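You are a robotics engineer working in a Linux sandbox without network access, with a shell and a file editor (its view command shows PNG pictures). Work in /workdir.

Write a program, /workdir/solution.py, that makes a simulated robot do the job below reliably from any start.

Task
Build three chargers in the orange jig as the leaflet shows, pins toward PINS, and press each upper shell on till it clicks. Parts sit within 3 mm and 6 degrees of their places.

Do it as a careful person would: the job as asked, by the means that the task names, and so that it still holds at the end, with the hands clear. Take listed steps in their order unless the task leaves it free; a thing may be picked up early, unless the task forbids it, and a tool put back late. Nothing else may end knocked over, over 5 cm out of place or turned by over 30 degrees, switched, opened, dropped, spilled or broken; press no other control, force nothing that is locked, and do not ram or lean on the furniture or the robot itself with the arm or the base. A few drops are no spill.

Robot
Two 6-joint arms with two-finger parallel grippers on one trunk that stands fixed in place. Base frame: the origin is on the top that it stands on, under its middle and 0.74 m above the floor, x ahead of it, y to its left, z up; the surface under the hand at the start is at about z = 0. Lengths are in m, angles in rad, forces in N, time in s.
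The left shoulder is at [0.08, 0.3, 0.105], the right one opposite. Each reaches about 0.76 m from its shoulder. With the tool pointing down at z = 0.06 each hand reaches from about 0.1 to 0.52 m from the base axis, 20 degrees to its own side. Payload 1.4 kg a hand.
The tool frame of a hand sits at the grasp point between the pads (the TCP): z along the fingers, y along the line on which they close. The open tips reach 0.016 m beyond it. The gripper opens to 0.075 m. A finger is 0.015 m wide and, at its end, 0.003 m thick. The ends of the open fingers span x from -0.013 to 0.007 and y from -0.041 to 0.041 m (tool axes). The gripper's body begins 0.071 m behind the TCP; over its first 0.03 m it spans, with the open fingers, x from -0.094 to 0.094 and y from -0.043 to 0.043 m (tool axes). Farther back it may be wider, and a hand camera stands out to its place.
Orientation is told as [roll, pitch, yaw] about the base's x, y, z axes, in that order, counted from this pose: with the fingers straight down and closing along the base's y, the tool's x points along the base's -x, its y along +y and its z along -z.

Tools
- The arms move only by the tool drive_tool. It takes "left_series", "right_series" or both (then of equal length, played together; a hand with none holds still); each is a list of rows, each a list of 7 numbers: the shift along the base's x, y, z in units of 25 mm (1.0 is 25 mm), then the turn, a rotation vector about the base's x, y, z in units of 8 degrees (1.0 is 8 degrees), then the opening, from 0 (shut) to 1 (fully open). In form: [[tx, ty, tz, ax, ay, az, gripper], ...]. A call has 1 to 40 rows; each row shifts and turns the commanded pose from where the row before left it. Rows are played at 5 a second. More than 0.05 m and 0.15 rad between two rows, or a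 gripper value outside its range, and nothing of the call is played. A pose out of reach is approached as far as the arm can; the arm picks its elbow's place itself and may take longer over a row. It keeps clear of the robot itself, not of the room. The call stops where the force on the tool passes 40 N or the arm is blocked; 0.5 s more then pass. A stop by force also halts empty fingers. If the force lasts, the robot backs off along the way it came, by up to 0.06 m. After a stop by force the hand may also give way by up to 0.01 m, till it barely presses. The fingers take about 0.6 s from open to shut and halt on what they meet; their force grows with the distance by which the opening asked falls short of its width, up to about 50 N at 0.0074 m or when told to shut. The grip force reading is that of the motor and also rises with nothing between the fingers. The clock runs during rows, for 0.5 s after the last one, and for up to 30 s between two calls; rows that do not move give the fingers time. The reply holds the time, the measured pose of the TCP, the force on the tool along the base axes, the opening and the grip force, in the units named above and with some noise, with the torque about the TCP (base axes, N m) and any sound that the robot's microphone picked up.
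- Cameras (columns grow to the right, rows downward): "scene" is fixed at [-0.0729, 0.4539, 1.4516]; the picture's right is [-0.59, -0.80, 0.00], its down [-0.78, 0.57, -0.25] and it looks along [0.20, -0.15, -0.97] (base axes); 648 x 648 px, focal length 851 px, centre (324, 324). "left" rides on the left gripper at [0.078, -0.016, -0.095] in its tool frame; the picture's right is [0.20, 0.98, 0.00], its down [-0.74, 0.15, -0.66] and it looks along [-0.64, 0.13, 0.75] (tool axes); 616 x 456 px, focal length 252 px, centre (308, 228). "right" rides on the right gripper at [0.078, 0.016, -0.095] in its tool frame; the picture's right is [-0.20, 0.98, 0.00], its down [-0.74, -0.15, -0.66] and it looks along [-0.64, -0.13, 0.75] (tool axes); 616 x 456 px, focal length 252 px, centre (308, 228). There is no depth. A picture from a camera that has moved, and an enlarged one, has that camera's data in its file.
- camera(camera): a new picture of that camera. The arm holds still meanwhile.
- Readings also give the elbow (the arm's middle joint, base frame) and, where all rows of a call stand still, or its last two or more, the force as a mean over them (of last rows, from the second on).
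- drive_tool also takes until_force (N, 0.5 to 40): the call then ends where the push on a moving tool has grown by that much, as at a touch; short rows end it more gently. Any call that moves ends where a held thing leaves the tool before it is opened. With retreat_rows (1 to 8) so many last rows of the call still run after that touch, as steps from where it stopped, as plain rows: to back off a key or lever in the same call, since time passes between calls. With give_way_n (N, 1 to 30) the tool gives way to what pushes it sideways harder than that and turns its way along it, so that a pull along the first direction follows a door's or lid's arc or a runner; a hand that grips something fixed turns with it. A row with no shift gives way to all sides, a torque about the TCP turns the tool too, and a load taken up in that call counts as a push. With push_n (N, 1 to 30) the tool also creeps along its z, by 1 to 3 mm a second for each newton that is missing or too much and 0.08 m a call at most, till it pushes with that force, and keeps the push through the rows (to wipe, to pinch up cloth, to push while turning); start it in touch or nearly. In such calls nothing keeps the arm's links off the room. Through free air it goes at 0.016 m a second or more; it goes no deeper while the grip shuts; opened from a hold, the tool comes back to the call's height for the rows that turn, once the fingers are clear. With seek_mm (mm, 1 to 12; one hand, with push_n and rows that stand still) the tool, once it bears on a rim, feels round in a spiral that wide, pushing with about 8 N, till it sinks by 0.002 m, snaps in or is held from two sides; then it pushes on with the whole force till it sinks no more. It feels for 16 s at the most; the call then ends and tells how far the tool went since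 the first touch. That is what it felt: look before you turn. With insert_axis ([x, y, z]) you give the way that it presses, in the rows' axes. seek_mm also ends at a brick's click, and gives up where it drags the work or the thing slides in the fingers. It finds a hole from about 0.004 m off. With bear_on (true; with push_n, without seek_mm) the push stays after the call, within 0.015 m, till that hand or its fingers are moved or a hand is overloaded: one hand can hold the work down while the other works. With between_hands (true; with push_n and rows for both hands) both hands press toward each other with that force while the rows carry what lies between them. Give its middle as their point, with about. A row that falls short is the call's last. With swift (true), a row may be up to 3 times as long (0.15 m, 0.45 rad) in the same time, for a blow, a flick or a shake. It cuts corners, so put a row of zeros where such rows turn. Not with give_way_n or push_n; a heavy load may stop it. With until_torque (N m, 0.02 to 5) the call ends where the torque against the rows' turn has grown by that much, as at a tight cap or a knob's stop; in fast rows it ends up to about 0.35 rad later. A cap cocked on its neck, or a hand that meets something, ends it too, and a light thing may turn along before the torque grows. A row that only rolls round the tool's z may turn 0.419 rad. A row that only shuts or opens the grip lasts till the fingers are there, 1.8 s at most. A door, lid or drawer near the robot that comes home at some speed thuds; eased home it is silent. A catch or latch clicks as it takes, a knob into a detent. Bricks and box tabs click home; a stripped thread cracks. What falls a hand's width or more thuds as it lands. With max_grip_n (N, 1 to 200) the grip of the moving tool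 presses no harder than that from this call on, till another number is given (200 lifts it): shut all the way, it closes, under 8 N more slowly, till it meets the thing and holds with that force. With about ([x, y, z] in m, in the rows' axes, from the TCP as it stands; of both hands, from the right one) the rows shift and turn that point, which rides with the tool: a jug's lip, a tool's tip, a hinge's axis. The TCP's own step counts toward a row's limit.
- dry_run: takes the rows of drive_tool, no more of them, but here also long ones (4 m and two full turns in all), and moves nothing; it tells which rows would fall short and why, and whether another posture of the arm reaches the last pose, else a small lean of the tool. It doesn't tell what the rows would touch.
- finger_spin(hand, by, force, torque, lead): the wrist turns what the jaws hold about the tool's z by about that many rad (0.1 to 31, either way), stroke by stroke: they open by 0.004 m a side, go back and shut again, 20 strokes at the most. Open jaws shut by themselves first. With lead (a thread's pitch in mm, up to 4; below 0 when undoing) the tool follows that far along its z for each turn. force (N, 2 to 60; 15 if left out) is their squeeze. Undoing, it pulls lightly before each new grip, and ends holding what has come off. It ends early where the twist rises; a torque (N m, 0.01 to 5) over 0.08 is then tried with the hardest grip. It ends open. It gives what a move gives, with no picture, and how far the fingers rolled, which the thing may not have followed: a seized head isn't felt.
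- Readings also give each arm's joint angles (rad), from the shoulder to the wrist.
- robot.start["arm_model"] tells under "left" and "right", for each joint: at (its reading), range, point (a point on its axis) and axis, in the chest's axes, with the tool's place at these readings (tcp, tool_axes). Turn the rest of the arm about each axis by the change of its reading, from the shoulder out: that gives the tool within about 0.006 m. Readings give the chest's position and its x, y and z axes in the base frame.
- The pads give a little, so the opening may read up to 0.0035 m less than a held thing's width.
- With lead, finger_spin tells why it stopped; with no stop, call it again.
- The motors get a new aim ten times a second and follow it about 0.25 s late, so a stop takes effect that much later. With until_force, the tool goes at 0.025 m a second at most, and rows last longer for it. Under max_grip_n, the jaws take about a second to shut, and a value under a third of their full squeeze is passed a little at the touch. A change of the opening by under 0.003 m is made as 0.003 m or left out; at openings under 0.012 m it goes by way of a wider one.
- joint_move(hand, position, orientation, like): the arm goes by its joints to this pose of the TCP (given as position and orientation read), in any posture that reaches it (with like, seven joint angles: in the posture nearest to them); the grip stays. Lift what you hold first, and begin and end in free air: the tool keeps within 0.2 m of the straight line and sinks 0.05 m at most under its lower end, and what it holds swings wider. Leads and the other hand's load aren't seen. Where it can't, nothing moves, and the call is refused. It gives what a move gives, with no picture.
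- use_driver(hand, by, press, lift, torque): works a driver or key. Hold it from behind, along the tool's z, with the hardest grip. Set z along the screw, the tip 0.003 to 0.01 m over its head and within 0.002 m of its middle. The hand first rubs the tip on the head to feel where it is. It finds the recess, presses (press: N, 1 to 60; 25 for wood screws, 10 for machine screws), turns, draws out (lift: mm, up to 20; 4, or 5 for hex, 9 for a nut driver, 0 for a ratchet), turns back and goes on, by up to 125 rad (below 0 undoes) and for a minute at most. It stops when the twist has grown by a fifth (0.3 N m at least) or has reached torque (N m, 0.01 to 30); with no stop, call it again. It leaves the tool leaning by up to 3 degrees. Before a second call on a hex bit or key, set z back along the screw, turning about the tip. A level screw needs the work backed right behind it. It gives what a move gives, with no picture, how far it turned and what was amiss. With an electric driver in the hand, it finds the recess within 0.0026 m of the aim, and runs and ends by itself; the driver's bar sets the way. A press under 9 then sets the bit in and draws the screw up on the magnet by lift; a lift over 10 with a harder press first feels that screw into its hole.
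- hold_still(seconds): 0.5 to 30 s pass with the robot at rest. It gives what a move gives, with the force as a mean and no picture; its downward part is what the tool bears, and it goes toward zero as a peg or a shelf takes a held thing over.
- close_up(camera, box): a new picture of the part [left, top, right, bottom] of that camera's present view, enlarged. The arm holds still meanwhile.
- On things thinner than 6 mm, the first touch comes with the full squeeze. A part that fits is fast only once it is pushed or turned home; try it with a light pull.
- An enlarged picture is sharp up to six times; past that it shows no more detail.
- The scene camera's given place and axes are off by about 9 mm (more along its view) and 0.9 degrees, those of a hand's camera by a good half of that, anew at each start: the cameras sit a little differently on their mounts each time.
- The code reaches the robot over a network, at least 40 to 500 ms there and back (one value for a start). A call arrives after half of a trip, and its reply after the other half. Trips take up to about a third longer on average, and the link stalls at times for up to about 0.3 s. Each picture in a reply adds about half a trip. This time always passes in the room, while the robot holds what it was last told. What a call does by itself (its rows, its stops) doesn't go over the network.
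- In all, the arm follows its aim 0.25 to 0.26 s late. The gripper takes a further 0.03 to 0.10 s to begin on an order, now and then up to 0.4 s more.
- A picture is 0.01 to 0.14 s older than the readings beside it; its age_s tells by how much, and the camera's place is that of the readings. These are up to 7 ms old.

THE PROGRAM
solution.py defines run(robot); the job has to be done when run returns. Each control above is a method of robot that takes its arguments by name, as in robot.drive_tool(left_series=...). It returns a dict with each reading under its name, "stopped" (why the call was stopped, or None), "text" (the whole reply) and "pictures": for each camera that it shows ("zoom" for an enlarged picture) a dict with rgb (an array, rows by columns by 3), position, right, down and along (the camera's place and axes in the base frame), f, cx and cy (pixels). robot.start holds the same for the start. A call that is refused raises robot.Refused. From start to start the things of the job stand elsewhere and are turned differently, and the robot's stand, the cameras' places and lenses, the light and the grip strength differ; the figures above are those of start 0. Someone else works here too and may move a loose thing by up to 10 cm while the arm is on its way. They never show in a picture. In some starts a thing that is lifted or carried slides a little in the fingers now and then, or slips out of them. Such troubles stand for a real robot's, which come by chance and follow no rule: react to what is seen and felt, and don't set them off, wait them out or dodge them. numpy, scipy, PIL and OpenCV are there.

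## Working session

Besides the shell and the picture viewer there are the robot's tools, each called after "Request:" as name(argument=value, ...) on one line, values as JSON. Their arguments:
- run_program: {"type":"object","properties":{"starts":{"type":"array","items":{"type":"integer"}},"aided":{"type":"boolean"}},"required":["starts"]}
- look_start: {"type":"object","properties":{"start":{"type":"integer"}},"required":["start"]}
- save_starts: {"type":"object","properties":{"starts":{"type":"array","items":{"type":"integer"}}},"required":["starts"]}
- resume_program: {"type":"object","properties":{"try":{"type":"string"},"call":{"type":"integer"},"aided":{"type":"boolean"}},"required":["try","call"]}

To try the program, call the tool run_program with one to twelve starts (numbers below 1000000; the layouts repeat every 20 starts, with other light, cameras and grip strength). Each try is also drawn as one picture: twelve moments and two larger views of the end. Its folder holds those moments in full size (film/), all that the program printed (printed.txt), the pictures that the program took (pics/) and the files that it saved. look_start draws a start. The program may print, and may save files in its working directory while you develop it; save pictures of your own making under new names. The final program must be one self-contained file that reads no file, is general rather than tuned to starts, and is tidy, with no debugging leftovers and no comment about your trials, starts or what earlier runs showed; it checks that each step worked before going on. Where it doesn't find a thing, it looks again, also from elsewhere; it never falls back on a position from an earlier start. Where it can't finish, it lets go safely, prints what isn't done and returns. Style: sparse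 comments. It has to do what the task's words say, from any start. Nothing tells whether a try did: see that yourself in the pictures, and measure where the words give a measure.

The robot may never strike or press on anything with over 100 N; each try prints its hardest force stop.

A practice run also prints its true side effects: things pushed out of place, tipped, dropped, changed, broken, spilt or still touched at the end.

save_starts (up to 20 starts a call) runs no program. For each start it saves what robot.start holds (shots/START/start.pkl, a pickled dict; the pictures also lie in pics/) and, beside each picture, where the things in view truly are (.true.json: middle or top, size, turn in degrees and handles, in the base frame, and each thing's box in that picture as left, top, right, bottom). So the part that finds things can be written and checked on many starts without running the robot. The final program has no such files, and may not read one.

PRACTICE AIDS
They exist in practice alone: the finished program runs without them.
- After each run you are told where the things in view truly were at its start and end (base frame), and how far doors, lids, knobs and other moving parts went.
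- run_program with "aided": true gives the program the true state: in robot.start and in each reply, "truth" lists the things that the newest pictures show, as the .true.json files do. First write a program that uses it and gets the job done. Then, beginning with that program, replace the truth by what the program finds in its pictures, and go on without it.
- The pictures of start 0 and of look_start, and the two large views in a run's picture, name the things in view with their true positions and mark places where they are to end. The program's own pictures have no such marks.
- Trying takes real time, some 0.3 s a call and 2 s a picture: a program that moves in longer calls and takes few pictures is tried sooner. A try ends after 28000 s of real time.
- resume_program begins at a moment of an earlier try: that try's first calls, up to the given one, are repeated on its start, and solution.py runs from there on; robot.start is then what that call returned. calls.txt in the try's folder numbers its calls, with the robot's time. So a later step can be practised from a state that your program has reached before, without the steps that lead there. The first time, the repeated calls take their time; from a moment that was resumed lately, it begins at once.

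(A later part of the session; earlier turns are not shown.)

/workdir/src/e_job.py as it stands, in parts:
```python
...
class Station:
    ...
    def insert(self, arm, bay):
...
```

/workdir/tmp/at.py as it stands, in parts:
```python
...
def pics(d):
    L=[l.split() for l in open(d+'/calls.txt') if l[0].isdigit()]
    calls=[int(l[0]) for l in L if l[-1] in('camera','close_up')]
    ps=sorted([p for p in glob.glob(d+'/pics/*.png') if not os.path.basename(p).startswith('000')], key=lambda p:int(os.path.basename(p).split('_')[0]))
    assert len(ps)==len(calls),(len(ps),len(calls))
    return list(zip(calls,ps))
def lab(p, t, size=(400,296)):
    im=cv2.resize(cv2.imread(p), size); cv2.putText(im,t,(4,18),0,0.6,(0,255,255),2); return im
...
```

Request:
run_program(starts=[145,165,205,213,214,215,216,217,218,219,220,221])

```text
start 145: the program ran to its end; ended at 1009 s after 727 calls; force stops 0; side effects: none; picture: runs/042_start145/film.png
truly, at the start (base frame, m): lower shell middle [0.248, 0.189, 0.009], turned -96.0 degrees; charger board middle [0.365, 0.177, 0.013], turned -96.0 degrees; pin block middle [0.312, -0.296, 0.014], turned -86.0 degrees; port block middle [0.436, 0.17, 0.014], turned -96.0 degrees; heat shield middle [0.377, -0.291, 0.013], turned -86.0 degrees; lower shell middle [0.255, 0.264, 0.009], turned -96.0 degrees; charger board middle [0.373, 0.253, 0.013], turned -96.0 degrees; pin block middle [0.318, -0.372, 0.014], turned -86.0 degrees; port block middle [0.443, 0.246, 0.014], turned -96.0 degrees; heat shield middle [0.383, -0.367, 0.013], turned -86.0 degrees; lower shell middle [0.263, 0.34, 0.009], turned -96.0 degrees; charger board middle [0.38, 0.328, 0.013], turned -96.0 degrees; pin block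 middle [0.324, -0.448, 0.014], turned -86.0 degrees; port block middle [0.451, 0.321, 0.014], turned -96.0 degrees; heat shield middle [0.389, -0.443, 0.013], turned -86.0 degrees; upper shell middle [0.208, -0.304, 0.013], turned -86.0 degrees
truly, at the end (base frame, m): lower shell middle [0.305, -0.128, 0.017], turned -90.0 degrees; pin block middle [0.36, 0.028, 0.024], turned -90.0 degrees; heat shield middle [0.298, 0.027, 0.026], turned -90.0 degrees; lower shell middle [0.305, -0.05, 0.017], turned -90.0 degrees; pin block middle [0.361, -0.05, 0.024], turned -90.0 degrees; port block middle [0.257, -0.05, 0.024], turned -90.0 degrees; lower shell middle [0.305, 0.028, 0.017], turned -90.0 degrees; charger board middle [0.305, 0.028, 0.023], turned -90.0 degrees; port block middle [0.257, 0.028, 0.024], turned -90.0 degrees; upper shell middle [0.305, 0.028, 0.031], turned -90.0 degrees; upper shell middle [0.305, -0.05, 0.031], turned -90.0 degrees; upper shell middle [0.305, -0.128, 0.031], turned -90.0 degrees; load stick middle [0.263, 0.492, 0.033], turned 90.0 degrees; grey kitting tray middle [0.288, -0.374, 0.005], turned -86.0 degrees; load holder middle [0.34, 0.52, 0.007], turned -90.0 degrees; black kitting tray middle [0.33, 0.257, 0.005], turned -96.0 degrees
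charger 1: done
charger 2: done
charger 3: done

start 165: the program ran to its end; ended at 1066 s after 745 calls; force stops 0; side effects: none; picture: runs/042_start165/film.png
truly, at the start (base frame, m): lower shell middle [0.248, 0.189, 0.009], turned -96.0 degrees; charger board middle [0.365, 0.177, 0.013], turned -96.0 degrees; pin block middle [0.312, -0.296, 0.014], turned -86.0 degrees; port block middle [0.436, 0.17, 0.014], turned -96.0 degrees; heat shield middle [0.377, -0.291, 0.013], turned -86.0 degrees; lower shell middle [0.255, 0.264, 0.009], turned -96.0 degrees; charger board middle [0.373, 0.253, 0.013], turned -96.0 degrees; pin block middle [0.318, -0.372, 0.014], turned -86.0 degrees; port block middle [0.443, 0.246, 0.014], turned -96.0 degrees; heat shield middle [0.383, -0.367, 0.013], turned -86.0 degrees; lower shell middle [0.263, 0.34, 0.009], turned -96.0 degrees; charger board middle [0.38, 0.328, 0.013], turned -96.0 degrees; pin block middle [0.324, -0.448, 0.014], turned -86.0 degrees; port block middle [0.451, 0.321, 0.014], turned -96.0 degrees; heat shield middle [0.389, -0.443, 0.013], turned -86.0 degrees; upper shell middle [0.208, -0.304, 0.013], turned -86.0 degrees
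truly, at the end (base frame, m): lower shell middle [0.305, -0.128, 0.017], turned -90.0 degrees; pin block middle [0.361, 0.028, 0.024], turned -90.0 degrees; heat shield middle [0.297, 0.028, 0.026], turned -90.0 degrees; lower shell middle [0.305, -0.05, 0.017], turned -90.0 degrees; pin block middle [0.361, -0.05, 0.024], turned -90.0 degrees; port block middle [0.257, -0.05, 0.024], turned -90.0 degrees; lower shell middle [0.305, 0.028, 0.017], turned -90.0 degrees; charger board middle [0.305, 0.027, 0.023], turned -90.0 degrees; port block middle [0.256, 0.028, 0.024], turned -90.0 degrees; upper shell middle [0.305, 0.028, 0.031], turned -90.0 degrees; upper shell middle [0.305, -0.05, 0.032], turned -90.0 degrees; upper shell middle [0.305, -0.128, 0.031], turned -90.0 degrees; load stick middle [0.263, 0.492, 0.033], turned 90.0 degrees; load stick middle [0.263, 0.549, 0.033], turned 90.0 degrees; grey kitting tray middle [0.288, -0.374, 0.005], turned -86.0 degrees; load stick middle [0.314, 0.492, 0.033], turned 90.0 degrees
charger 1: done
charger 2: done
charger 3: done

start 205: the program ran to its end; ended at 1087 s after 649 calls; force stops 0; side effects: none; picture: runs/042_start205/film.png
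truly, at the start (base frame, m): lower shell middle [0.248, 0.189, 0.009], turned -96.0 degrees; charger board middle [0.365, 0.177, 0.013], turned -96.0 degrees; pin block middle [0.312, -0.296, 0.014], turned -86.0 degrees; port block middle [0.436, 0.17, 0.014], turned -96.0 degrees; heat shield middle [0.377, -0.291, 0.013], turned -86.0 degrees; lower shell middle [0.255, 0.264, 0.009], turned -96.0 degrees; charger board middle [0.373, 0.253, 0.013], turned -96.0 degrees; pin block middle [0.318, -0.372, 0.014], turned -86.0 degrees; port block middle [0.443, 0.246, 0.014], turned -96.0 degrees; heat shield middle [0.383, -0.367, 0.013], turned -86.0 degrees; lower shell middle [0.263, 0.34, 0.009], turned -96.0 degrees; charger board middle [0.38, 0.328, 0.013], turned -96.0 degrees; pin block middle [0.324, -0.448, 0.014], turned -86.0 degrees; port block middle [0.451, 0.321, 0.014], turned -96.0 degrees; heat shield middle [0.389, -0.443, 0.013], turned -86.0 degrees; upper shell middle [0.208, -0.304, 0.013], turned -86.0 degrees
truly, at the end (base frame, m): lower shell middle [0.305, -0.128, 0.017], turned -90.0 degrees; charger board middle [0.306, -0.128, 0.023], turned -90.0 degrees; port block middle [0.257, -0.127, 0.024], turned -90.0 degrees; lower shell middle [0.305, -0.05, 0.017], turned -90.0 degrees; charger board middle [0.305, -0.049, 0.023], turned -90.0 degrees; port block middle [0.257, -0.05, 0.024], turned -91.0 degrees; heat shield middle [0.297, -0.049, 0.026], turned -91.0 degrees; pin block middle [0.361, -0.128, 0.024], turned -90.0 degrees; heat shield middle [0.299, -0.127, 0.026], turned -90.0 degrees; upper shell middle [0.208, -0.304, 0.013], turned -86.0 degrees; upper shell middle [0.214, -0.38, 0.013], turned -86.0 degrees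; upper shell middle [0.219, -0.456, 0.013], turned -86.0 degrees; load stick middle [0.263, 0.492, 0.033], turned 90.0 degrees; load stick middle [0.263, 0.549, 0.033], turned 90.0 degrees; grey kitting tray middle [0.288, -0.374, 0.005], turned -86.0 degrees; load stick middle [0.314, 0.492, 0.033], turned 90.0 degrees
the heat shield isn't seated; trying again
giving up: not every heat shield is in its place
charger 1: not done, it lacks its upper shell, click
charger 2: not done, it lacks its upper shell, click
charger 3: not done, it lacks its heat shield, upper shell, click

start 213: the program ran to its end; ended at 1369 s after 789 calls; force stops 0; side effects: none; picture: runs/042_start213/film.png
truly, at the start (base frame, m): lower shell middle [0.246, 0.229, 0.009], turned -82.0 degrees; charger board middle [0.363, 0.246, 0.013], turned -82.0 degrees; pin block middle [0.318, -0.15, 0.014], turned -77.0 degrees; port block middle [0.433, 0.256, 0.014], turned -82.0 degrees; heat shield middle [0.382, -0.136, 0.013], turned -77.0 degrees; lower shell middle [0.235, 0.304, 0.009], turned -82.0 degrees; charger board middle [0.352, 0.321, 0.013], turned -82.0 degrees; pin block middle [0.335, -0.224, 0.014], turned -77.0 degrees; port block middle [0.421, 0.332, 0.014], turned -82.0 degrees; heat shield middle [0.399, -0.21, 0.013], turned -77.0 degrees; lower shell middle [0.224, 0.379, 0.009], turned -82.0 degrees; charger board middle [0.34, 0.396, 0.013], turned -82.0 degrees; pin block middle [0.352, -0.299, 0.014], turned -77.0 degrees; port block middle [0.41, 0.407, 0.014], turned -82.0 degrees; heat shield middle [0.416, -0.284, 0.013], turned -77.0 degrees; upper shell middle [0.216, -0.174, 0.013], turned -77.0 degrees
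truly, at the end (base frame, m): lower shell middle [0.305, -0.028, 0.017], turned -90.0 degrees; pin block middle [0.361, 0.128, 0.024], turned -90.0 degrees; heat shield middle [0.296, 0.128, 0.026], turned -90.0 degrees; lower shell middle [0.305, 0.05, 0.017], turned -90.0 degrees; pin block middle [0.361, 0.05, 0.024], turned -90.0 degrees; port block middle [0.257, 0.051, 0.024], turned -90.0 degrees; lower shell middle [0.305, 0.128, 0.017], turned -90.0 degrees; charger board middle [0.305, 0.128, 0.023], turned -90.0 degrees; port block middle [0.257, 0.128, 0.024], turned -90.0 degrees; upper shell middle [0.305, 0.128, 0.031], turned -90.0 degrees; upper shell middle [0.305, 0.05, 0.031], turned -90.0 degrees; upper shell middle [0.305, -0.028, 0.031], turned -90.0 degrees; load stick middle [0.314, 0.592, 0.033], turned 90.0 degrees; black kitting tray middle [0.309, 0.315, 0.005], turned -82.0 degrees; load stick middle [0.365, 0.592, 0.033], turned 90.0 degrees; grey kitting tray middle [0.306, -0.231, 0.005], turned -77.0 degrees
charger 1: done
charger 2: done
charger 3: done

start 214: the program ran to its end; ended at 1329 s after 725 calls; force stops 0; side effects: none; picture: runs/042_start214/film.png
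truly, at the start (base frame, m): lower shell middle [0.212, 0.401, 0.009], turned -99.0 degrees; charger board middle [0.329, 0.383, 0.013], turned -99.0 degrees; pin block middle [0.366, -0.099, 0.014], turned -88.0 degrees; port block middle [0.399, 0.372, 0.014], turned -99.0 degrees; heat shield middle [0.432, -0.097, 0.013], turned -88.0 degrees; lower shell middle [0.224, 0.476, 0.009], turned -99.0 degrees; charger board middle [0.341, 0.458, 0.013], turned -99.0 degrees; pin block middle [0.369, -0.175, 0.014], turned -88.0 degrees; port block middle [0.41, 0.447, 0.014], turned -99.0 degrees; heat shield middle [0.435, -0.173, 0.013], turned -88.0 degrees; lower shell middle [0.236, 0.551, 0.009], turned -99.0 degrees; charger board middle [0.352, 0.533, 0.013], turned -99.0 degrees; pin block middle [0.372, -0.251, 0.014], turned -88.0 degrees; port block middle [0.422, 0.522, 0.014], turned -99.0 degrees; heat shield middle [0.438, -0.248, 0.013], turned -88.0 degrees; upper shell middle [0.262, -0.103, 0.013], turned -88.0 degrees
truly, at the end (base frame, m): lower shell middle [0.305, 0.072, 0.017], turned -90.0 degrees; port block middle [0.258, 0.071, 0.024], turned -90.0 degrees; lower shell middle [0.305, 0.15, 0.017], turned -90.0 degrees; charger board middle [0.305, 0.149, 0.023], turned -90.0 degrees; pin block middle [0.361, 0.15, 0.024], turned -90.0 degrees; port block middle [0.257, 0.15, 0.024], turned -90.0 degrees; heat shield middle [0.296, 0.149, 0.026], turned -89.0 degrees; lower shell middle [0.305, 0.228, 0.017], turned -90.0 degrees; pin block middle [0.362, 0.071, 0.024], turned -90.0 degrees; port block middle [0.257, 0.228, 0.024], turned -90.0 degrees; upper shell middle [0.305, 0.228, 0.031], turned -90.0 degrees; upper shell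 middle [0.305, 0.15, 0.031], turned -90.0 degrees; upper shell middle [0.305, 0.072, 0.031], turned -90.0 degrees; black kitting tray middle [0.298, 0.465, 0.005], turned -99.0 degrees; load stick middle [0.365, 0.692, 0.033], turned 90.0 degrees; grey kitting tray middle [0.34, -0.176, 0.005], turned -88.0 degrees
the pin block isn't where it was; trying again
charger 1: done
charger 2: done
charger 3: done

start 215: the program ran to its end; ended at 1045 s after 660 calls; force stops 0; side effects: none; picture: runs/042_start215/film.png
truly, at the start (base frame, m): lower shell middle [0.211, 0.452, 0.009], turned -83.0 degrees; charger board middle [0.329, 0.466, 0.013], turned -83.0 degrees; pin block middle [0.292, 0.027, 0.014], turned -107.0 degrees; port block middle [0.399, 0.475, 0.014], turned -83.0 degrees; heat shield middle [0.354, 0.007, 0.013], turned -107.0 degrees; lower shell middle [0.202, 0.527, 0.009], turned -83.0 degrees; charger board middle [0.319, 0.541, 0.013], turned -83.0 degrees; pin block middle [0.269, -0.046, 0.014], turned -107.0 degrees; port block middle [0.389, 0.55, 0.014], turned -83.0 degrees; heat shield middle [0.332, -0.066, 0.013], turned -107.0 degrees; lower shell middle [0.193, 0.603, 0.009], turned -83.0 degrees; charger board middle [0.31, 0.617, 0.013], turned -83.0 degrees; pin block middle [0.246, -0.118, 0.014], turned -107.0 degrees; port block middle [0.38, 0.625, 0.014], turned -83.0 degrees; heat shield middle [0.309, -0.138, 0.013], turned -107.0 degrees; upper shell middle [0.192, 0.058, 0.013], turned -107.0 degrees
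truly, at the end (base frame, m): lower shell middle [0.305, 0.172, 0.017], turned -90.0 degrees; charger board middle [0.305, 0.172, 0.023], turned -90.0 degrees; port block middle [0.257, 0.171, 0.024], turned -90.0 degrees; lower shell middle [0.305, 0.25, 0.017], turned -90.0 degrees; charger board middle [0.305, 0.251, 0.023], turned -90.0 degrees; pin block middle [0.361, 0.25, 0.024], turned -90.0 degrees; port block middle [0.257, 0.249, 0.024], turned -90.0 degrees; heat shield middle [0.297, 0.249, 0.026], turned -90.0 degrees; lower shell middle [0.305, 0.328, 0.017], turned -90.0 degrees; pin block middle [0.361, 0.172, 0.024], turned -90.0 degrees; heat shield middle [0.296, 0.171, 0.026], turned -90.0 degrees; upper shell middle [0.305, 0.328, 0.031], turned -90.0 degrees; upper shell middle [0.305, 0.25, 0.031], turned -90.0 degrees; upper shell middle [0.305, 0.172, 0.031], turned -90.0 degrees; black kitting tray middle [0.277, 0.536, 0.005], turned -83.0 degrees; load stick middle [0.263, 0.792, 0.033], turned 90.0 degrees
charger 1: done
charger 2: done
charger 3: done

start 216: the program ran to its end; ended at 1103 s after 699 calls; force stops 0; side effects: none; picture: runs/042_start216/film.png
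truly, at the start (base frame, m): lower shell middle [0.248, 0.436, 0.009], turned -61.0 degrees; charger board middle [0.352, 0.493, 0.013], turned -61.0 degrees; pin block middle [0.349, 0.061, 0.014], turned -86.0 degrees; port block middle [0.414, 0.526, 0.014], turned -61.0 degrees; heat shield middle [0.414, 0.066, 0.013], turned -86.0 degrees; lower shell middle [0.212, 0.503, 0.009], turned -61.0 degrees; charger board middle [0.315, 0.559, 0.013], turned -61.0 degrees; pin block middle [0.355, -0.014, 0.014], turned -86.0 degrees; port block middle [0.377, 0.593, 0.014], turned -61.0 degrees; heat shield middle [0.42, -0.009, 0.013], turned -86.0 degrees; lower shell middle [0.175, 0.569, 0.009], turned -61.0 degrees; charger board middle [0.279, 0.626, 0.013], turned -61.0 degrees; pin block middle [0.361, -0.09, 0.014], turned -86.0 degrees; port block middle [0.341, 0.66, 0.014], turned -61.0 degrees; heat shield middle [0.426, -0.085, 0.013], turned -86.0 degrees; upper shell middle [0.245, 0.053, 0.013], turned -86.0 degrees
truly, at the end (base frame, m): lower shell middle [0.305, 0.172, 0.017], turned -90.0 degrees; charger board middle [0.305, 0.171, 0.023], turned -90.0 degrees; pin block middle [0.361, 0.328, 0.024], turned -90.0 degrees; port block middle [0.257, 0.249, 0.024], turned -90.0 degrees; heat shield middle [0.297, 0.329, 0.026], turned -90.0 degrees; lower shell middle [0.305, 0.25, 0.017], turned -90.0 degrees; charger board middle [0.305, 0.249, 0.023], turned -90.0 degrees; pin block middle [0.361, 0.249, 0.024], turned -90.0 degrees; heat shield middle [0.297, 0.249, 0.026], turned -90.0 degrees; lower shell middle [0.305, 0.328, 0.017], turned -90.0 degrees; pin block middle [0.361, 0.171, 0.024], turned -90.0 degrees; port block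 middle [0.257, 0.327, 0.024], turned -90.0 degrees; heat shield middle [0.296, 0.171, 0.026], turned -90.0 degrees; upper shell middle [0.305, 0.328, 0.031], turned -90.0 degrees; upper shell middle [0.305, 0.25, 0.031], turned -90.0 degrees; upper shell middle [0.305, 0.172, 0.031], turned -90.0 degrees
the port block isn't where it was; trying again
charger 1: done
charger 2: done
charger 3: done

start 217: the program ran to its end; ended at 1230 s after 670 calls; force stops 0; side effects: none; picture: runs/042_start217/film.png
truly, at the start (base frame, m): lower shell middle [0.211, 0.366, 0.009], turned -105.0 degrees; charger board middle [0.325, 0.335, 0.013], turned -105.0 degrees; pin block middle [0.387, -0.115, 0.014], turned -86.0 degrees; port block middle [0.393, 0.316, 0.014], turned -105.0 degrees; heat shield middle [0.452, -0.111, 0.013], turned -86.0 degrees; lower shell middle [0.231, 0.439, 0.009], turned -105.0 degrees; charger board middle [0.345, 0.408, 0.013], turned -105.0 degrees; pin block middle [0.392, -0.191, 0.014], turned -86.0 degrees; port block middle [0.413, 0.39, 0.014], turned -105.0 degrees; heat shield middle [0.457, -0.186, 0.013], turned -86.0 degrees; lower shell middle [0.251, 0.512, 0.009], turned -105.0 degrees; charger board middle [0.365, 0.481, 0.013], turned -105.0 degrees; pin block middle [0.397, -0.266, 0.014], turned -86.0 degrees; port block middle [0.433, 0.463, 0.014], turned -105.0 degrees; heat shield middle [0.462, -0.262, 0.013], turned -86.0 degrees; upper shell middle [0.283, -0.121, 0.013], turned -86.0 degrees
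truly, at the end (base frame, m): lower shell middle [0.305, 0.022, 0.017], turned -90.0 degrees; pin block middle [0.361, 0.101, 0.024], turned -90.0 degrees; lower shell middle [0.305, 0.1, 0.017], turned -90.0 degrees; charger board middle [0.305, 0.101, 0.023], turned -90.0 degrees; pin block middle [0.361, 0.178, 0.024], turned -90.0 degrees; port block middle [0.258, 0.101, 0.024], turned -91.0 degrees; lower shell middle [0.305, 0.178, 0.017], turned -90.0 degrees; charger board middle [0.305, 0.178, 0.023], turned -90.0 degrees; port block middle [0.257, 0.178, 0.024], turned -90.0 degrees; upper shell middle [0.305, 0.178, 0.031], turned -90.0 degrees; upper shell middle [0.305, 0.1, 0.031], turned -90.0 degrees; upper shell middle [0.305, 0.022, 0.031], turned -90.0 degrees; black kitting tray middle [0.303, 0.419, 0.005], turned -105.0 degrees; load stick middle [0.263, 0.642, 0.033], turned 90.0 degrees; load stick middle [0.314, 0.642, 0.033], turned 90.0 degrees; load stick middle [0.263, 0.699, 0.033], turned 90.0 degrees
charger 1: done
charger 2: done
charger 3: done

start 218: the program ran to its end; ended at 1025 s after 857 calls; force stops 0; side effects: none; picture: runs/042_start218/film.png
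truly, at the start (base frame, m): lower shell middle [0.282, 0.222, 0.009], turned -77.0 degrees; charger board middle [0.397, 0.248, 0.013], turned -77.0 degrees; pin block middle [0.362, -0.234, 0.014], turned -102.0 degrees; port block middle [0.466, 0.263, 0.014], turned -77.0 degrees; heat shield middle [0.426, -0.248, 0.013], turned -102.0 degrees; lower shell middle [0.266, 0.297, 0.009], turned -77.0 degrees; charger board middle [0.381, 0.322, 0.013], turned -77.0 degrees; pin block middle [0.346, -0.309, 0.014], turned -102.0 degrees; port block middle [0.45, 0.337, 0.014], turned -77.0 degrees; heat shield middle [0.41, -0.323, 0.013], turned -102.0 degrees; lower shell middle [0.249, 0.371, 0.009], turned -77.0 degrees; charger board middle [0.364, 0.396, 0.013], turned -77.0 degrees; pin block middle [0.33, -0.383, 0.014], turned -102.0 degrees; port block middle [0.433, 0.412, 0.014], turned -77.0 degrees; heat shield middle [0.393, -0.397, 0.013], turned -102.0 degrees; upper shell middle [0.26, -0.212, 0.013], turned -102.0 degrees
truly, at the end (base frame, m): lower shell middle [0.305, -0.078, 0.017], turned -90.0 degrees; pin block middle [0.361, 0.078, 0.024], turned -90.0 degrees; lower shell middle [0.305, 0.0, 0.017], turned -90.0 degrees; pin block middle [0.361, 0.001, 0.024], turned -90.0 degrees; lower shell middle [0.305, 0.078, 0.017], turned -90.0 degrees; pin block middle [0.36, -0.078, 0.024], turned -90.0 degrees; upper shell middle [0.305, 0.078, 0.031], turned -90.0 degrees; upper shell middle [0.305, 0.0, 0.031], turned -90.0 degrees; upper shell middle [0.305, -0.078, 0.031], turned -90.0 degrees; load stick middle [0.263, 0.542, 0.033], turned 90.0 degrees; load stick middle [0.314, 0.542, 0.033], turned 90.0 degrees; load stick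 middle [0.263, 0.599, 0.033], turned 90.0 degrees; load stick middle [0.314, 0.599, 0.033], turned 90.0 degrees; load stick middle [0.365, 0.542, 0.033], turned 90.0 degrees; load holder middle [0.34, 0.57, 0.007], turned -90.0 degrees; grey kitting tray middle [0.317, -0.302, 0.005], turned -102.0 degrees
the heat shield isn't where it was; trying again
the right arm stopped in row 10 (right hand): the held thing left the tool; the commanded pose is now the measured one; trying again
the right arm stopped in row 7 (right hand): the held thing left the tool; the commanded pose is now the measured one; trying again
charger 1: done
charger 2: done
charger 3: done

start 219: the program ran to its end; ended at 1229 s after 760 calls; force stops 0; side effects: none; picture: runs/042_start219/film.png
truly, at the start (base frame, m): lower shell middle [0.234, 0.225, 0.009], turned -102.0 degrees; charger board middle [0.349, 0.201, 0.013], turned -102.0 degrees; pin block middle [0.344, -0.271, 0.014], turned -76.0 degrees; port block middle [0.418, 0.187, 0.014], turned -102.0 degrees; heat shield middle [0.407, -0.254, 0.013], turned -76.0 degrees; lower shell middle [0.249, 0.3, 0.009], turned -102.0 degrees; charger board middle [0.365, 0.276, 0.013], turned -102.0 degrees; pin block middle [0.363, -0.344, 0.014], turned -76.0 degrees; port block middle [0.434, 0.261, 0.014], turned -102.0 degrees; heat shield middle [0.426, -0.328, 0.013], turned -76.0 degrees; lower shell middle [0.265, 0.374, 0.009], turned -102.0 degrees; charger board middle [0.38, 0.35, 0.013], turned -102.0 degrees; pin block middle [0.382, -0.418, 0.014], turned -76.0 degrees; port block middle [0.449, 0.335, 0.014], turned -102.0 degrees; heat shield middle [0.445, -0.402, 0.013], turned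 -76.0 degrees; upper shell middle [0.243, -0.297, 0.013], turned -76.0 degrees
truly, at the end (base frame, m): lower shell middle [0.305, -0.128, 0.017], turned -90.0 degrees; pin block middle [0.361, 0.028, 0.024], turned -90.0 degrees; lower shell middle [0.305, -0.05, 0.017], turned -90.0 degrees; port block middle [0.257, -0.05, 0.024], turned -90.0 degrees; lower shell middle [0.305, 0.028, 0.017], turned -90.0 degrees; port block middle [0.256, 0.029, 0.024], turned -91.0 degrees; upper shell middle [0.305, 0.028, 0.031], turned -90.0 degrees; upper shell middle [0.305, -0.05, 0.031], turned -90.0 degrees; upper shell middle [0.305, -0.128, 0.031], turned -90.0 degrees; load stick middle [0.263, 0.492, 0.033], turned 90.0 degrees; load stick middle [0.263, 0.549, 0.033], turned 90.0 degrees; load stick middle [0.314, 0.492, 0.033], turned 90.0 degrees; load stick middle [0.314, 0.549, 0.033], turned 90.0 degrees; load stick middle [0.365, 0.492, 0.033], turned 90.0 degrees; grey kitting tray middle [0.334, -0.352, 0.005], turned -76.0 degrees; load holder middle [0.34, 0.52, 0.007], turned -90.0 degrees
charger 1: done
charger 2: done
charger 3: done

start 220: the program ran to its end; ended at 1031 s after 654 calls; force stops 0; side effects: none; picture: runs/042_start220/film.png
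truly, at the start (base frame, m): lower shell middle [0.164, 0.524, 0.009], turned -107.0 degrees; charger board middle [0.277, 0.491, 0.013], turned -107.0 degrees; pin block middle [0.378, 0.016, 0.014], turned -88.0 degrees; port block middle [0.345, 0.471, 0.014], turned -107.0 degrees; heat shield middle [0.444, 0.018, 0.013], turned -88.0 degrees; lower shell middle [0.185, 0.597, 0.009], turned -107.0 degrees; charger board middle [0.299, 0.564, 0.013], turned -107.0 degrees; pin block middle [0.381, -0.06, 0.014], turned -88.0 degrees; port block middle [0.366, 0.543, 0.014], turned -107.0 degrees; heat shield middle [0.446, -0.058, 0.013], turned -88.0 degrees; lower shell middle [0.207, 0.67, 0.009], turned -107.0 degrees; charger board middle [0.32, 0.636, 0.013], turned -107.0 degrees; pin block middle [0.383, -0.136, 0.014], turned -88.0 degrees; port block middle [0.388, 0.616, 0.014], turned -107.0 degrees; heat shield middle [0.449, -0.134, 0.013], turned -88.0 degrees; upper shell middle [0.274, 0.012, 0.013], turned -88.0 degrees
truly, at the end (base frame, m): lower shell middle [0.305, 0.172, 0.017], turned -90.0 degrees; charger board middle [0.305, 0.171, 0.023], turned -90.0 degrees; port block middle [0.257, 0.172, 0.024], turned -90.0 degrees; lower shell middle [0.305, 0.25, 0.017], turned -90.0 degrees; port block middle [0.257, 0.25, 0.024], turned -90.0 degrees; heat shield middle [0.297, 0.171, 0.026], turned -90.0 degrees; lower shell middle [0.305, 0.328, 0.017], turned -90.0 degrees; pin block middle [0.361, 0.172, 0.024], turned -90.0 degrees; upper shell middle [0.305, 0.328, 0.031], turned -90.0 degrees; upper shell middle [0.305, 0.25, 0.031], turned -90.0 degrees; upper shell middle [0.305, 0.172, 0.031], turned -90.0 degrees;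 black kitting tray middle [0.257, 0.576, 0.005], turned -107.0 degrees; load stick middle [0.263, 0.792, 0.033], turned 90.0 degrees; load stick middle [0.314, 0.792, 0.033], turned 90.0 degrees; load stick middle [0.365, 0.792, 0.033], turned 90.0 degrees; load stick middle [0.263, 0.849, 0.033], turned 90.0 degrees
charger 1: done
charger 2: done
charger 3: done

start 221: the program ran to its end; ended at 1160 s after 802 calls; force stops 0; side effects: none; picture: runs/042_start221/film.png
truly, at the start (base frame, m): lower shell middle [0.275, 0.479, 0.009], turned -92.0 degrees; charger board middle [0.393, 0.474, 0.013], turned -92.0 degrees; pin block middle [0.351, -0.014, 0.014], turned -113.0 degrees; port block middle [0.463, 0.471, 0.014], turned -92.0 degrees; heat shield middle [0.411, -0.039, 0.013], turned -113.0 degrees; lower shell middle [0.278, 0.555, 0.009], turned -92.0 degrees; charger board middle [0.396, 0.55, 0.013], turned -92.0 degrees; pin block middle [0.321, -0.084, 0.014], turned -113.0 degrees; port block middle [0.466, 0.547, 0.014], turned -92.0 degrees; heat shield middle [0.381, -0.109, 0.013], turned -113.0 degrees; lower shell middle [0.281, 0.631, 0.009], turned -92.0 degrees; charger board middle [0.399, 0.626, 0.013], turned -92.0 degrees; pin block middle [0.291, -0.154, 0.014], turned -113.0 degrees; port block middle [0.469, 0.623, 0.014], turned -92.0 degrees; heat shield middle [0.352, -0.179, 0.013], turned -113.0 degrees; upper shell middle [0.255, 0.027, 0.013], turned -113.0 degrees
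truly, at the end (base frame, m): lower shell middle [0.305, 0.172, 0.017], turned -90.0 degrees; charger board middle [0.305, 0.171, 0.023], turned -90.0 degrees; pin block middle [0.361, 0.329, 0.024], turned -90.0 degrees; port block middle [0.257, 0.171, 0.024], turned -90.0 degrees; lower shell middle [0.305, 0.25, 0.017], turned -90.0 degrees; charger board middle [0.305, 0.25, 0.023], turned -90.0 degrees; pin block middle [0.36, 0.249, 0.024], turned -90.0 degrees; port block middle [0.257, 0.249, 0.024], turned -90.0 degrees; heat shield middle [0.299, 0.25, 0.026], turned -90.0 degrees; lower shell middle [0.305, 0.328, 0.017], turned -90.0 degrees; charger board middle [0.305, 0.328, 0.023], turned -90.0 degrees; pin block middle [0.361, 0.171, 0.024], turned -90.0 degrees; port block middle [0.257, 0.329, 0.024], turned -90.0 degrees; heat shield middle [0.298, 0.328, 0.026], turned -90.0 degrees; upper shell middle [0.305, 0.328, 0.031], turned -90.0 degrees; upper shell middle [0.305, 0.25, 0.031], turned -90.0 degrees
the port block isn't where it was; trying again
the port block isn't where it was; trying again
charger 1: done
charger 2: done
charger 3: done
```

```bash
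cd /workdir; cp solution.py solution_final_042.py; cp -r src src_042; cat tmp/seq.py; cat tmp/mo.py; cat tmp/at.py; tail -130 runs/042_start205/calls.txt | cut -c1-110 | awk '{printf "%s | ", $0} END {print ""}' | cut -c1-6000
```

```text
import sys, json, cv2, numpy as np
sys.path.insert(0,'tmp')
from at import pics, lab
d=sys.argv[1]; a,b=int(sys.argv[2]),int(sys.argv[3])
for k,p in pics(d):
    if a<=k<=b:
        j=json.load(open(p[:-4]+'.json')); print(k,p.split('_')[-1][:-4],np.round(np.array(j['position'])*1000).astype(int).tolist(),end='; ')
print()
import sys, cv2, numpy as np
sys.path.insert(0,'tmp')
from at import pics, lab
P=dict(pics(sys.argv[1])); ims=[lab(P[int(k)],k) for k in sys.argv[2:]]
while len(ims)%4: ims.append(ims[0]*0)
cv2.imwrite('tmp/mo.png', np.vstack([np.hstack(ims[i:i+4]) for i in range(0,len(ims),4)]))
import sys, glob, os, cv2, numpy as np
def pics(d):
    L=[l.split() for l in open(d+'/calls.txt') if l[0].isdigit()]
    calls=[int(l[0]) for l in L if l[-1] in('camera','close_up')]
    ps=sorted([p for p in glob.glob(d+'/pics/*.png') if not os.path.basename(p).startswith('000')], key=lambda p:int(os.path.basename(p).split('_')[0]))
    assert len(ps)==len(calls),(len(ps),len(calls))
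    return list(zip(calls,ps))
def lab(p, t, size=(400,296)):
    im=cv2.resize(cv2.imread(p), size); cv2.putText(im,t,(4,18),0,0.6,(0,255,255),2); return im
if __name__=='__main__':
    run=sys.argv[1]; rows=[]
    for a in sys.argv[2:]:
        s,c=a.split(':'); P=[x for x in pics(f'runs/{run}_start{s}') if x[0]>=int(c)][:4]
        rows.append(np.hstack([lab(p,f'{s} #{k}') for k,p in P]))
    cv2.imwrite('tmp/at.png',np.vstack(rows))
520 849.0 s drive_tool | 521 849.2 s close_up | 522 850.6 s drive_tool | 523 851.8 s drive_tool | 524 853.0 s drive_tool | 525 854.1 s drive_tool | 526 855.3 s drive_tool | 527 855.6 s close_up | 528 857.3 s drive_tool | 529 859.7 s drive_tool | 530 860.0 s close_up | 531 861.6 s drive_tool | 532 869.9 s drive_tool | 533 870.1 s close_up | 534 872.9 s drive_tool | 535 874.1 s drive_tool | 536 875.3 s drive_tool | 537 876.4 s drive_tool | 538 878.2 s drive_tool | 539 878.4 s close_up | 540 885.4 s drive_tool | 541 885.6 s close_up | 542 887.6 s drive_tool | 543 888.8 s drive_tool | 544 889.9 s drive_tool | 545 890.2 s close_up | 546 891.6 s drive_tool | 547 892.7 s drive_tool | 548 893.9 s drive_tool | 549 895.1 s drive_tool | 550 896.2 s drive_tool | 551 897.4 s drive_tool | 552 897.7 s close_up | 553 899.1 s drive_tool | 554 900.2 s drive_tool | 555 901.4 s drive_tool | 556 902.6 s drive_tool | 557 903.8 s drive_tool | 558 904.0 s close_up | 559 905.9 s drive_tool | 560 908.3 s drive_tool | 561 908.5 s close_up | 562 910.0 s drive_tool | 563 913.1 s drive_tool | 564 913.4 s camera | 565 915.0 s drive_tool | 566 916.6 s drive_tool | 567 916.9 s close_up | 568 921.8 s drive_tool | 569 922.1 s close_up | 570 927.9 s drive_tool | 571 928.1 s close_up | 572 933.6 s drive_tool | 573 933.9 s camera | 574 936.6 s drive_tool | 575 936.9 s camera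 | 576 943.4 s drive_tool | 577 947.2 s drive_tool | 578 947.5 s camera | 579 950.1 s drive_tool | 580 950.4 s camera | 581 954.8 s drive_tool | 582 956.9 s drive_tool | 583 957.2 s camera | 584 959.9 s drive_tool | 585 960.2 s camera | 586 960.9 s close_up | 587 963.9 s drive_tool | 588 968.9 s drive_tool | 589 969.1 s camera | 590 971.7 s drive_tool | 591 972.0 s camera | 592 977.5 s drive_tool | 593 980.9 s drive_tool | 594 981.1 s camera | 595 983.5 s drive_tool | 596 983.8 s camera | 597 984.7 s close_up | 598 988.5 s drive_tool | 599 991.1 s drive_tool | 600 991.4 s camera | 601 992.1 s close_up | 602 994.6 s drive_tool | 603 994.9 s camera | 604 998.5 s drive_tool | 605 999.7 s drive_tool | 606 999.9 s camera | 607 1002.7 s drive_tool | 608 1003.1 s camera | 609 1007.8 s drive_tool | 610 1008.0 s camera | 611 1010.1 s drive_tool | 612 1010.3 s camera | 613 1013.1 s drive_tool | 614 1013.3 s camera | 615 1019.1 s drive_tool | 616 1022.9 s drive_tool | 617 1023.2 s camera | 618 1025.4 s drive_tool | 619 1025.6 s camera | 620 1029.5 s drive_tool | 621 1032.1 s drive_tool | 622 1032.3 s camera | 623 1034.9 s drive_tool | 624 1035.1 s camera | 625 1038.3 s drive_tool | 626 1043.3 s drive_tool | 627 1043.6 s camera | 628 1046.2 s drive_tool | 629 1046.5 s camera | 630 1051.3 s drive_tool | 631 1054.7 s drive_tool | 632 1055.0 s camera | 633 1057.3 s drive_tool | 634 1057.6 s camera | 635 1061.2 s drive_tool | 636 1063.8 s drive_tool | 637 1064.1 s camera | 638 1066.7 s drive_tool | 639 1066.9 s camera | 640 1070.3 s drive_tool | 641 1071.8 s drive_tool | 642 1072.1 s camera | 643 1074.7 s drive_tool | 644 1075.0 s camera | 645 1079.3 s drive_tool | 646 1079.5 s camera | 647 1081.2 s drive_tool | 648 1082.4 s drive_tool | 649 1087.0 s drive_tool | 
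```

View /workdir/runs/042_start205/film.png

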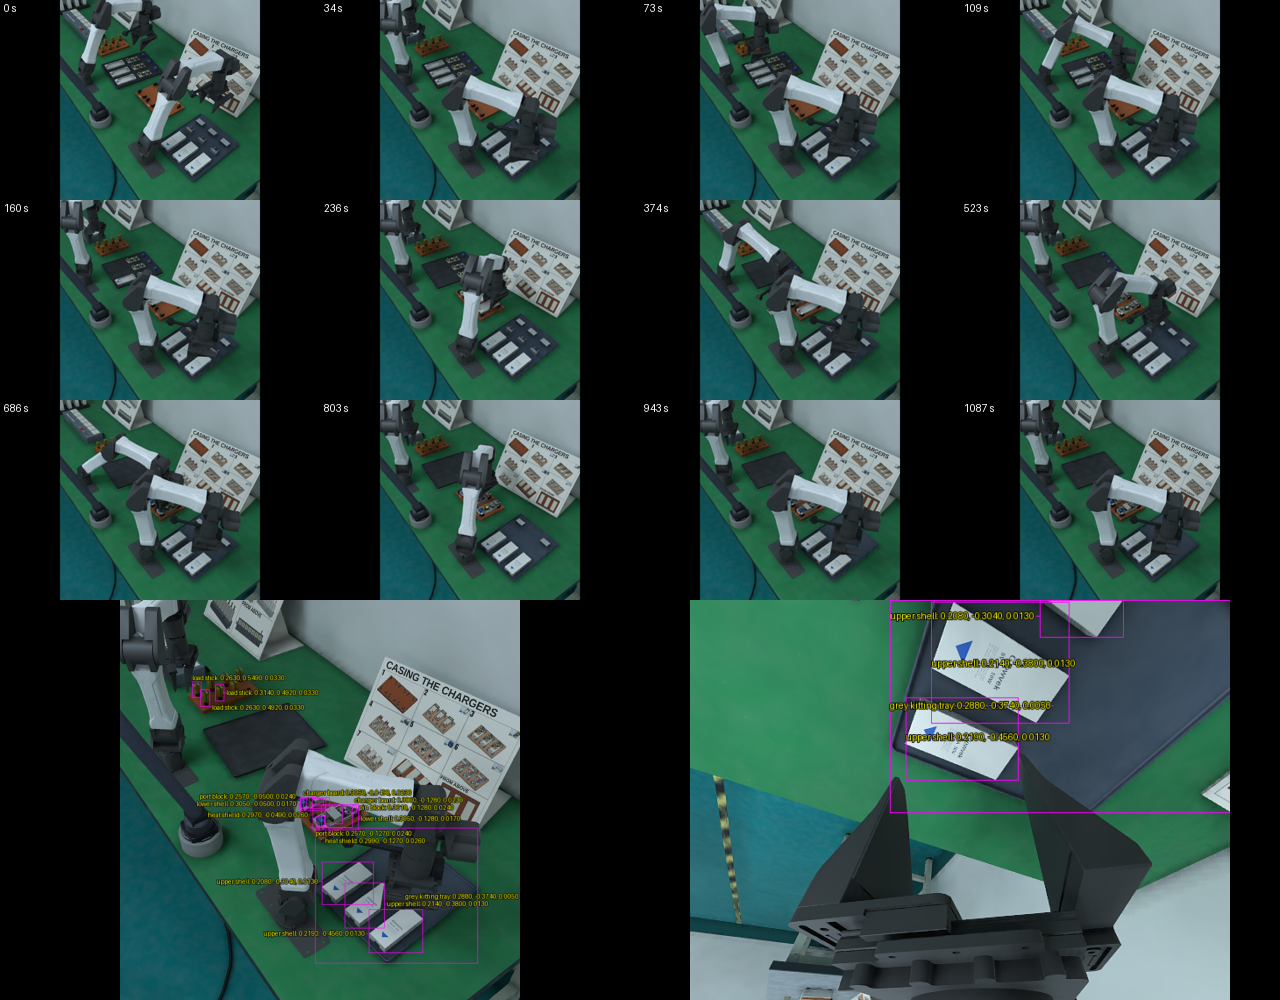

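```bash
cd /workdir; cat > tmp/mo3.py <<'E'
import sys, cv2, numpy as np
sys.path.insert(0,'tmp')
from at import pics, lab
P=dict(pics(sys.argv[1])); ims=[lab(P[int(k)],k,(616,456)) for k in sys.argv[2:]]
n=2 if len(ims)<=4 else 3
while len(ims)%n: ims.append(ims[0]*0)
cv2.imwrite('tmp/mo.png', np.vstack([np.hstack(ims[i:i+n]) for i in range(0,len(ims),n)]))
E
python tmp/mo3.py runs/042_start205 541 545 552 558 561 564 567 569 571
```

```text
(no output)
```

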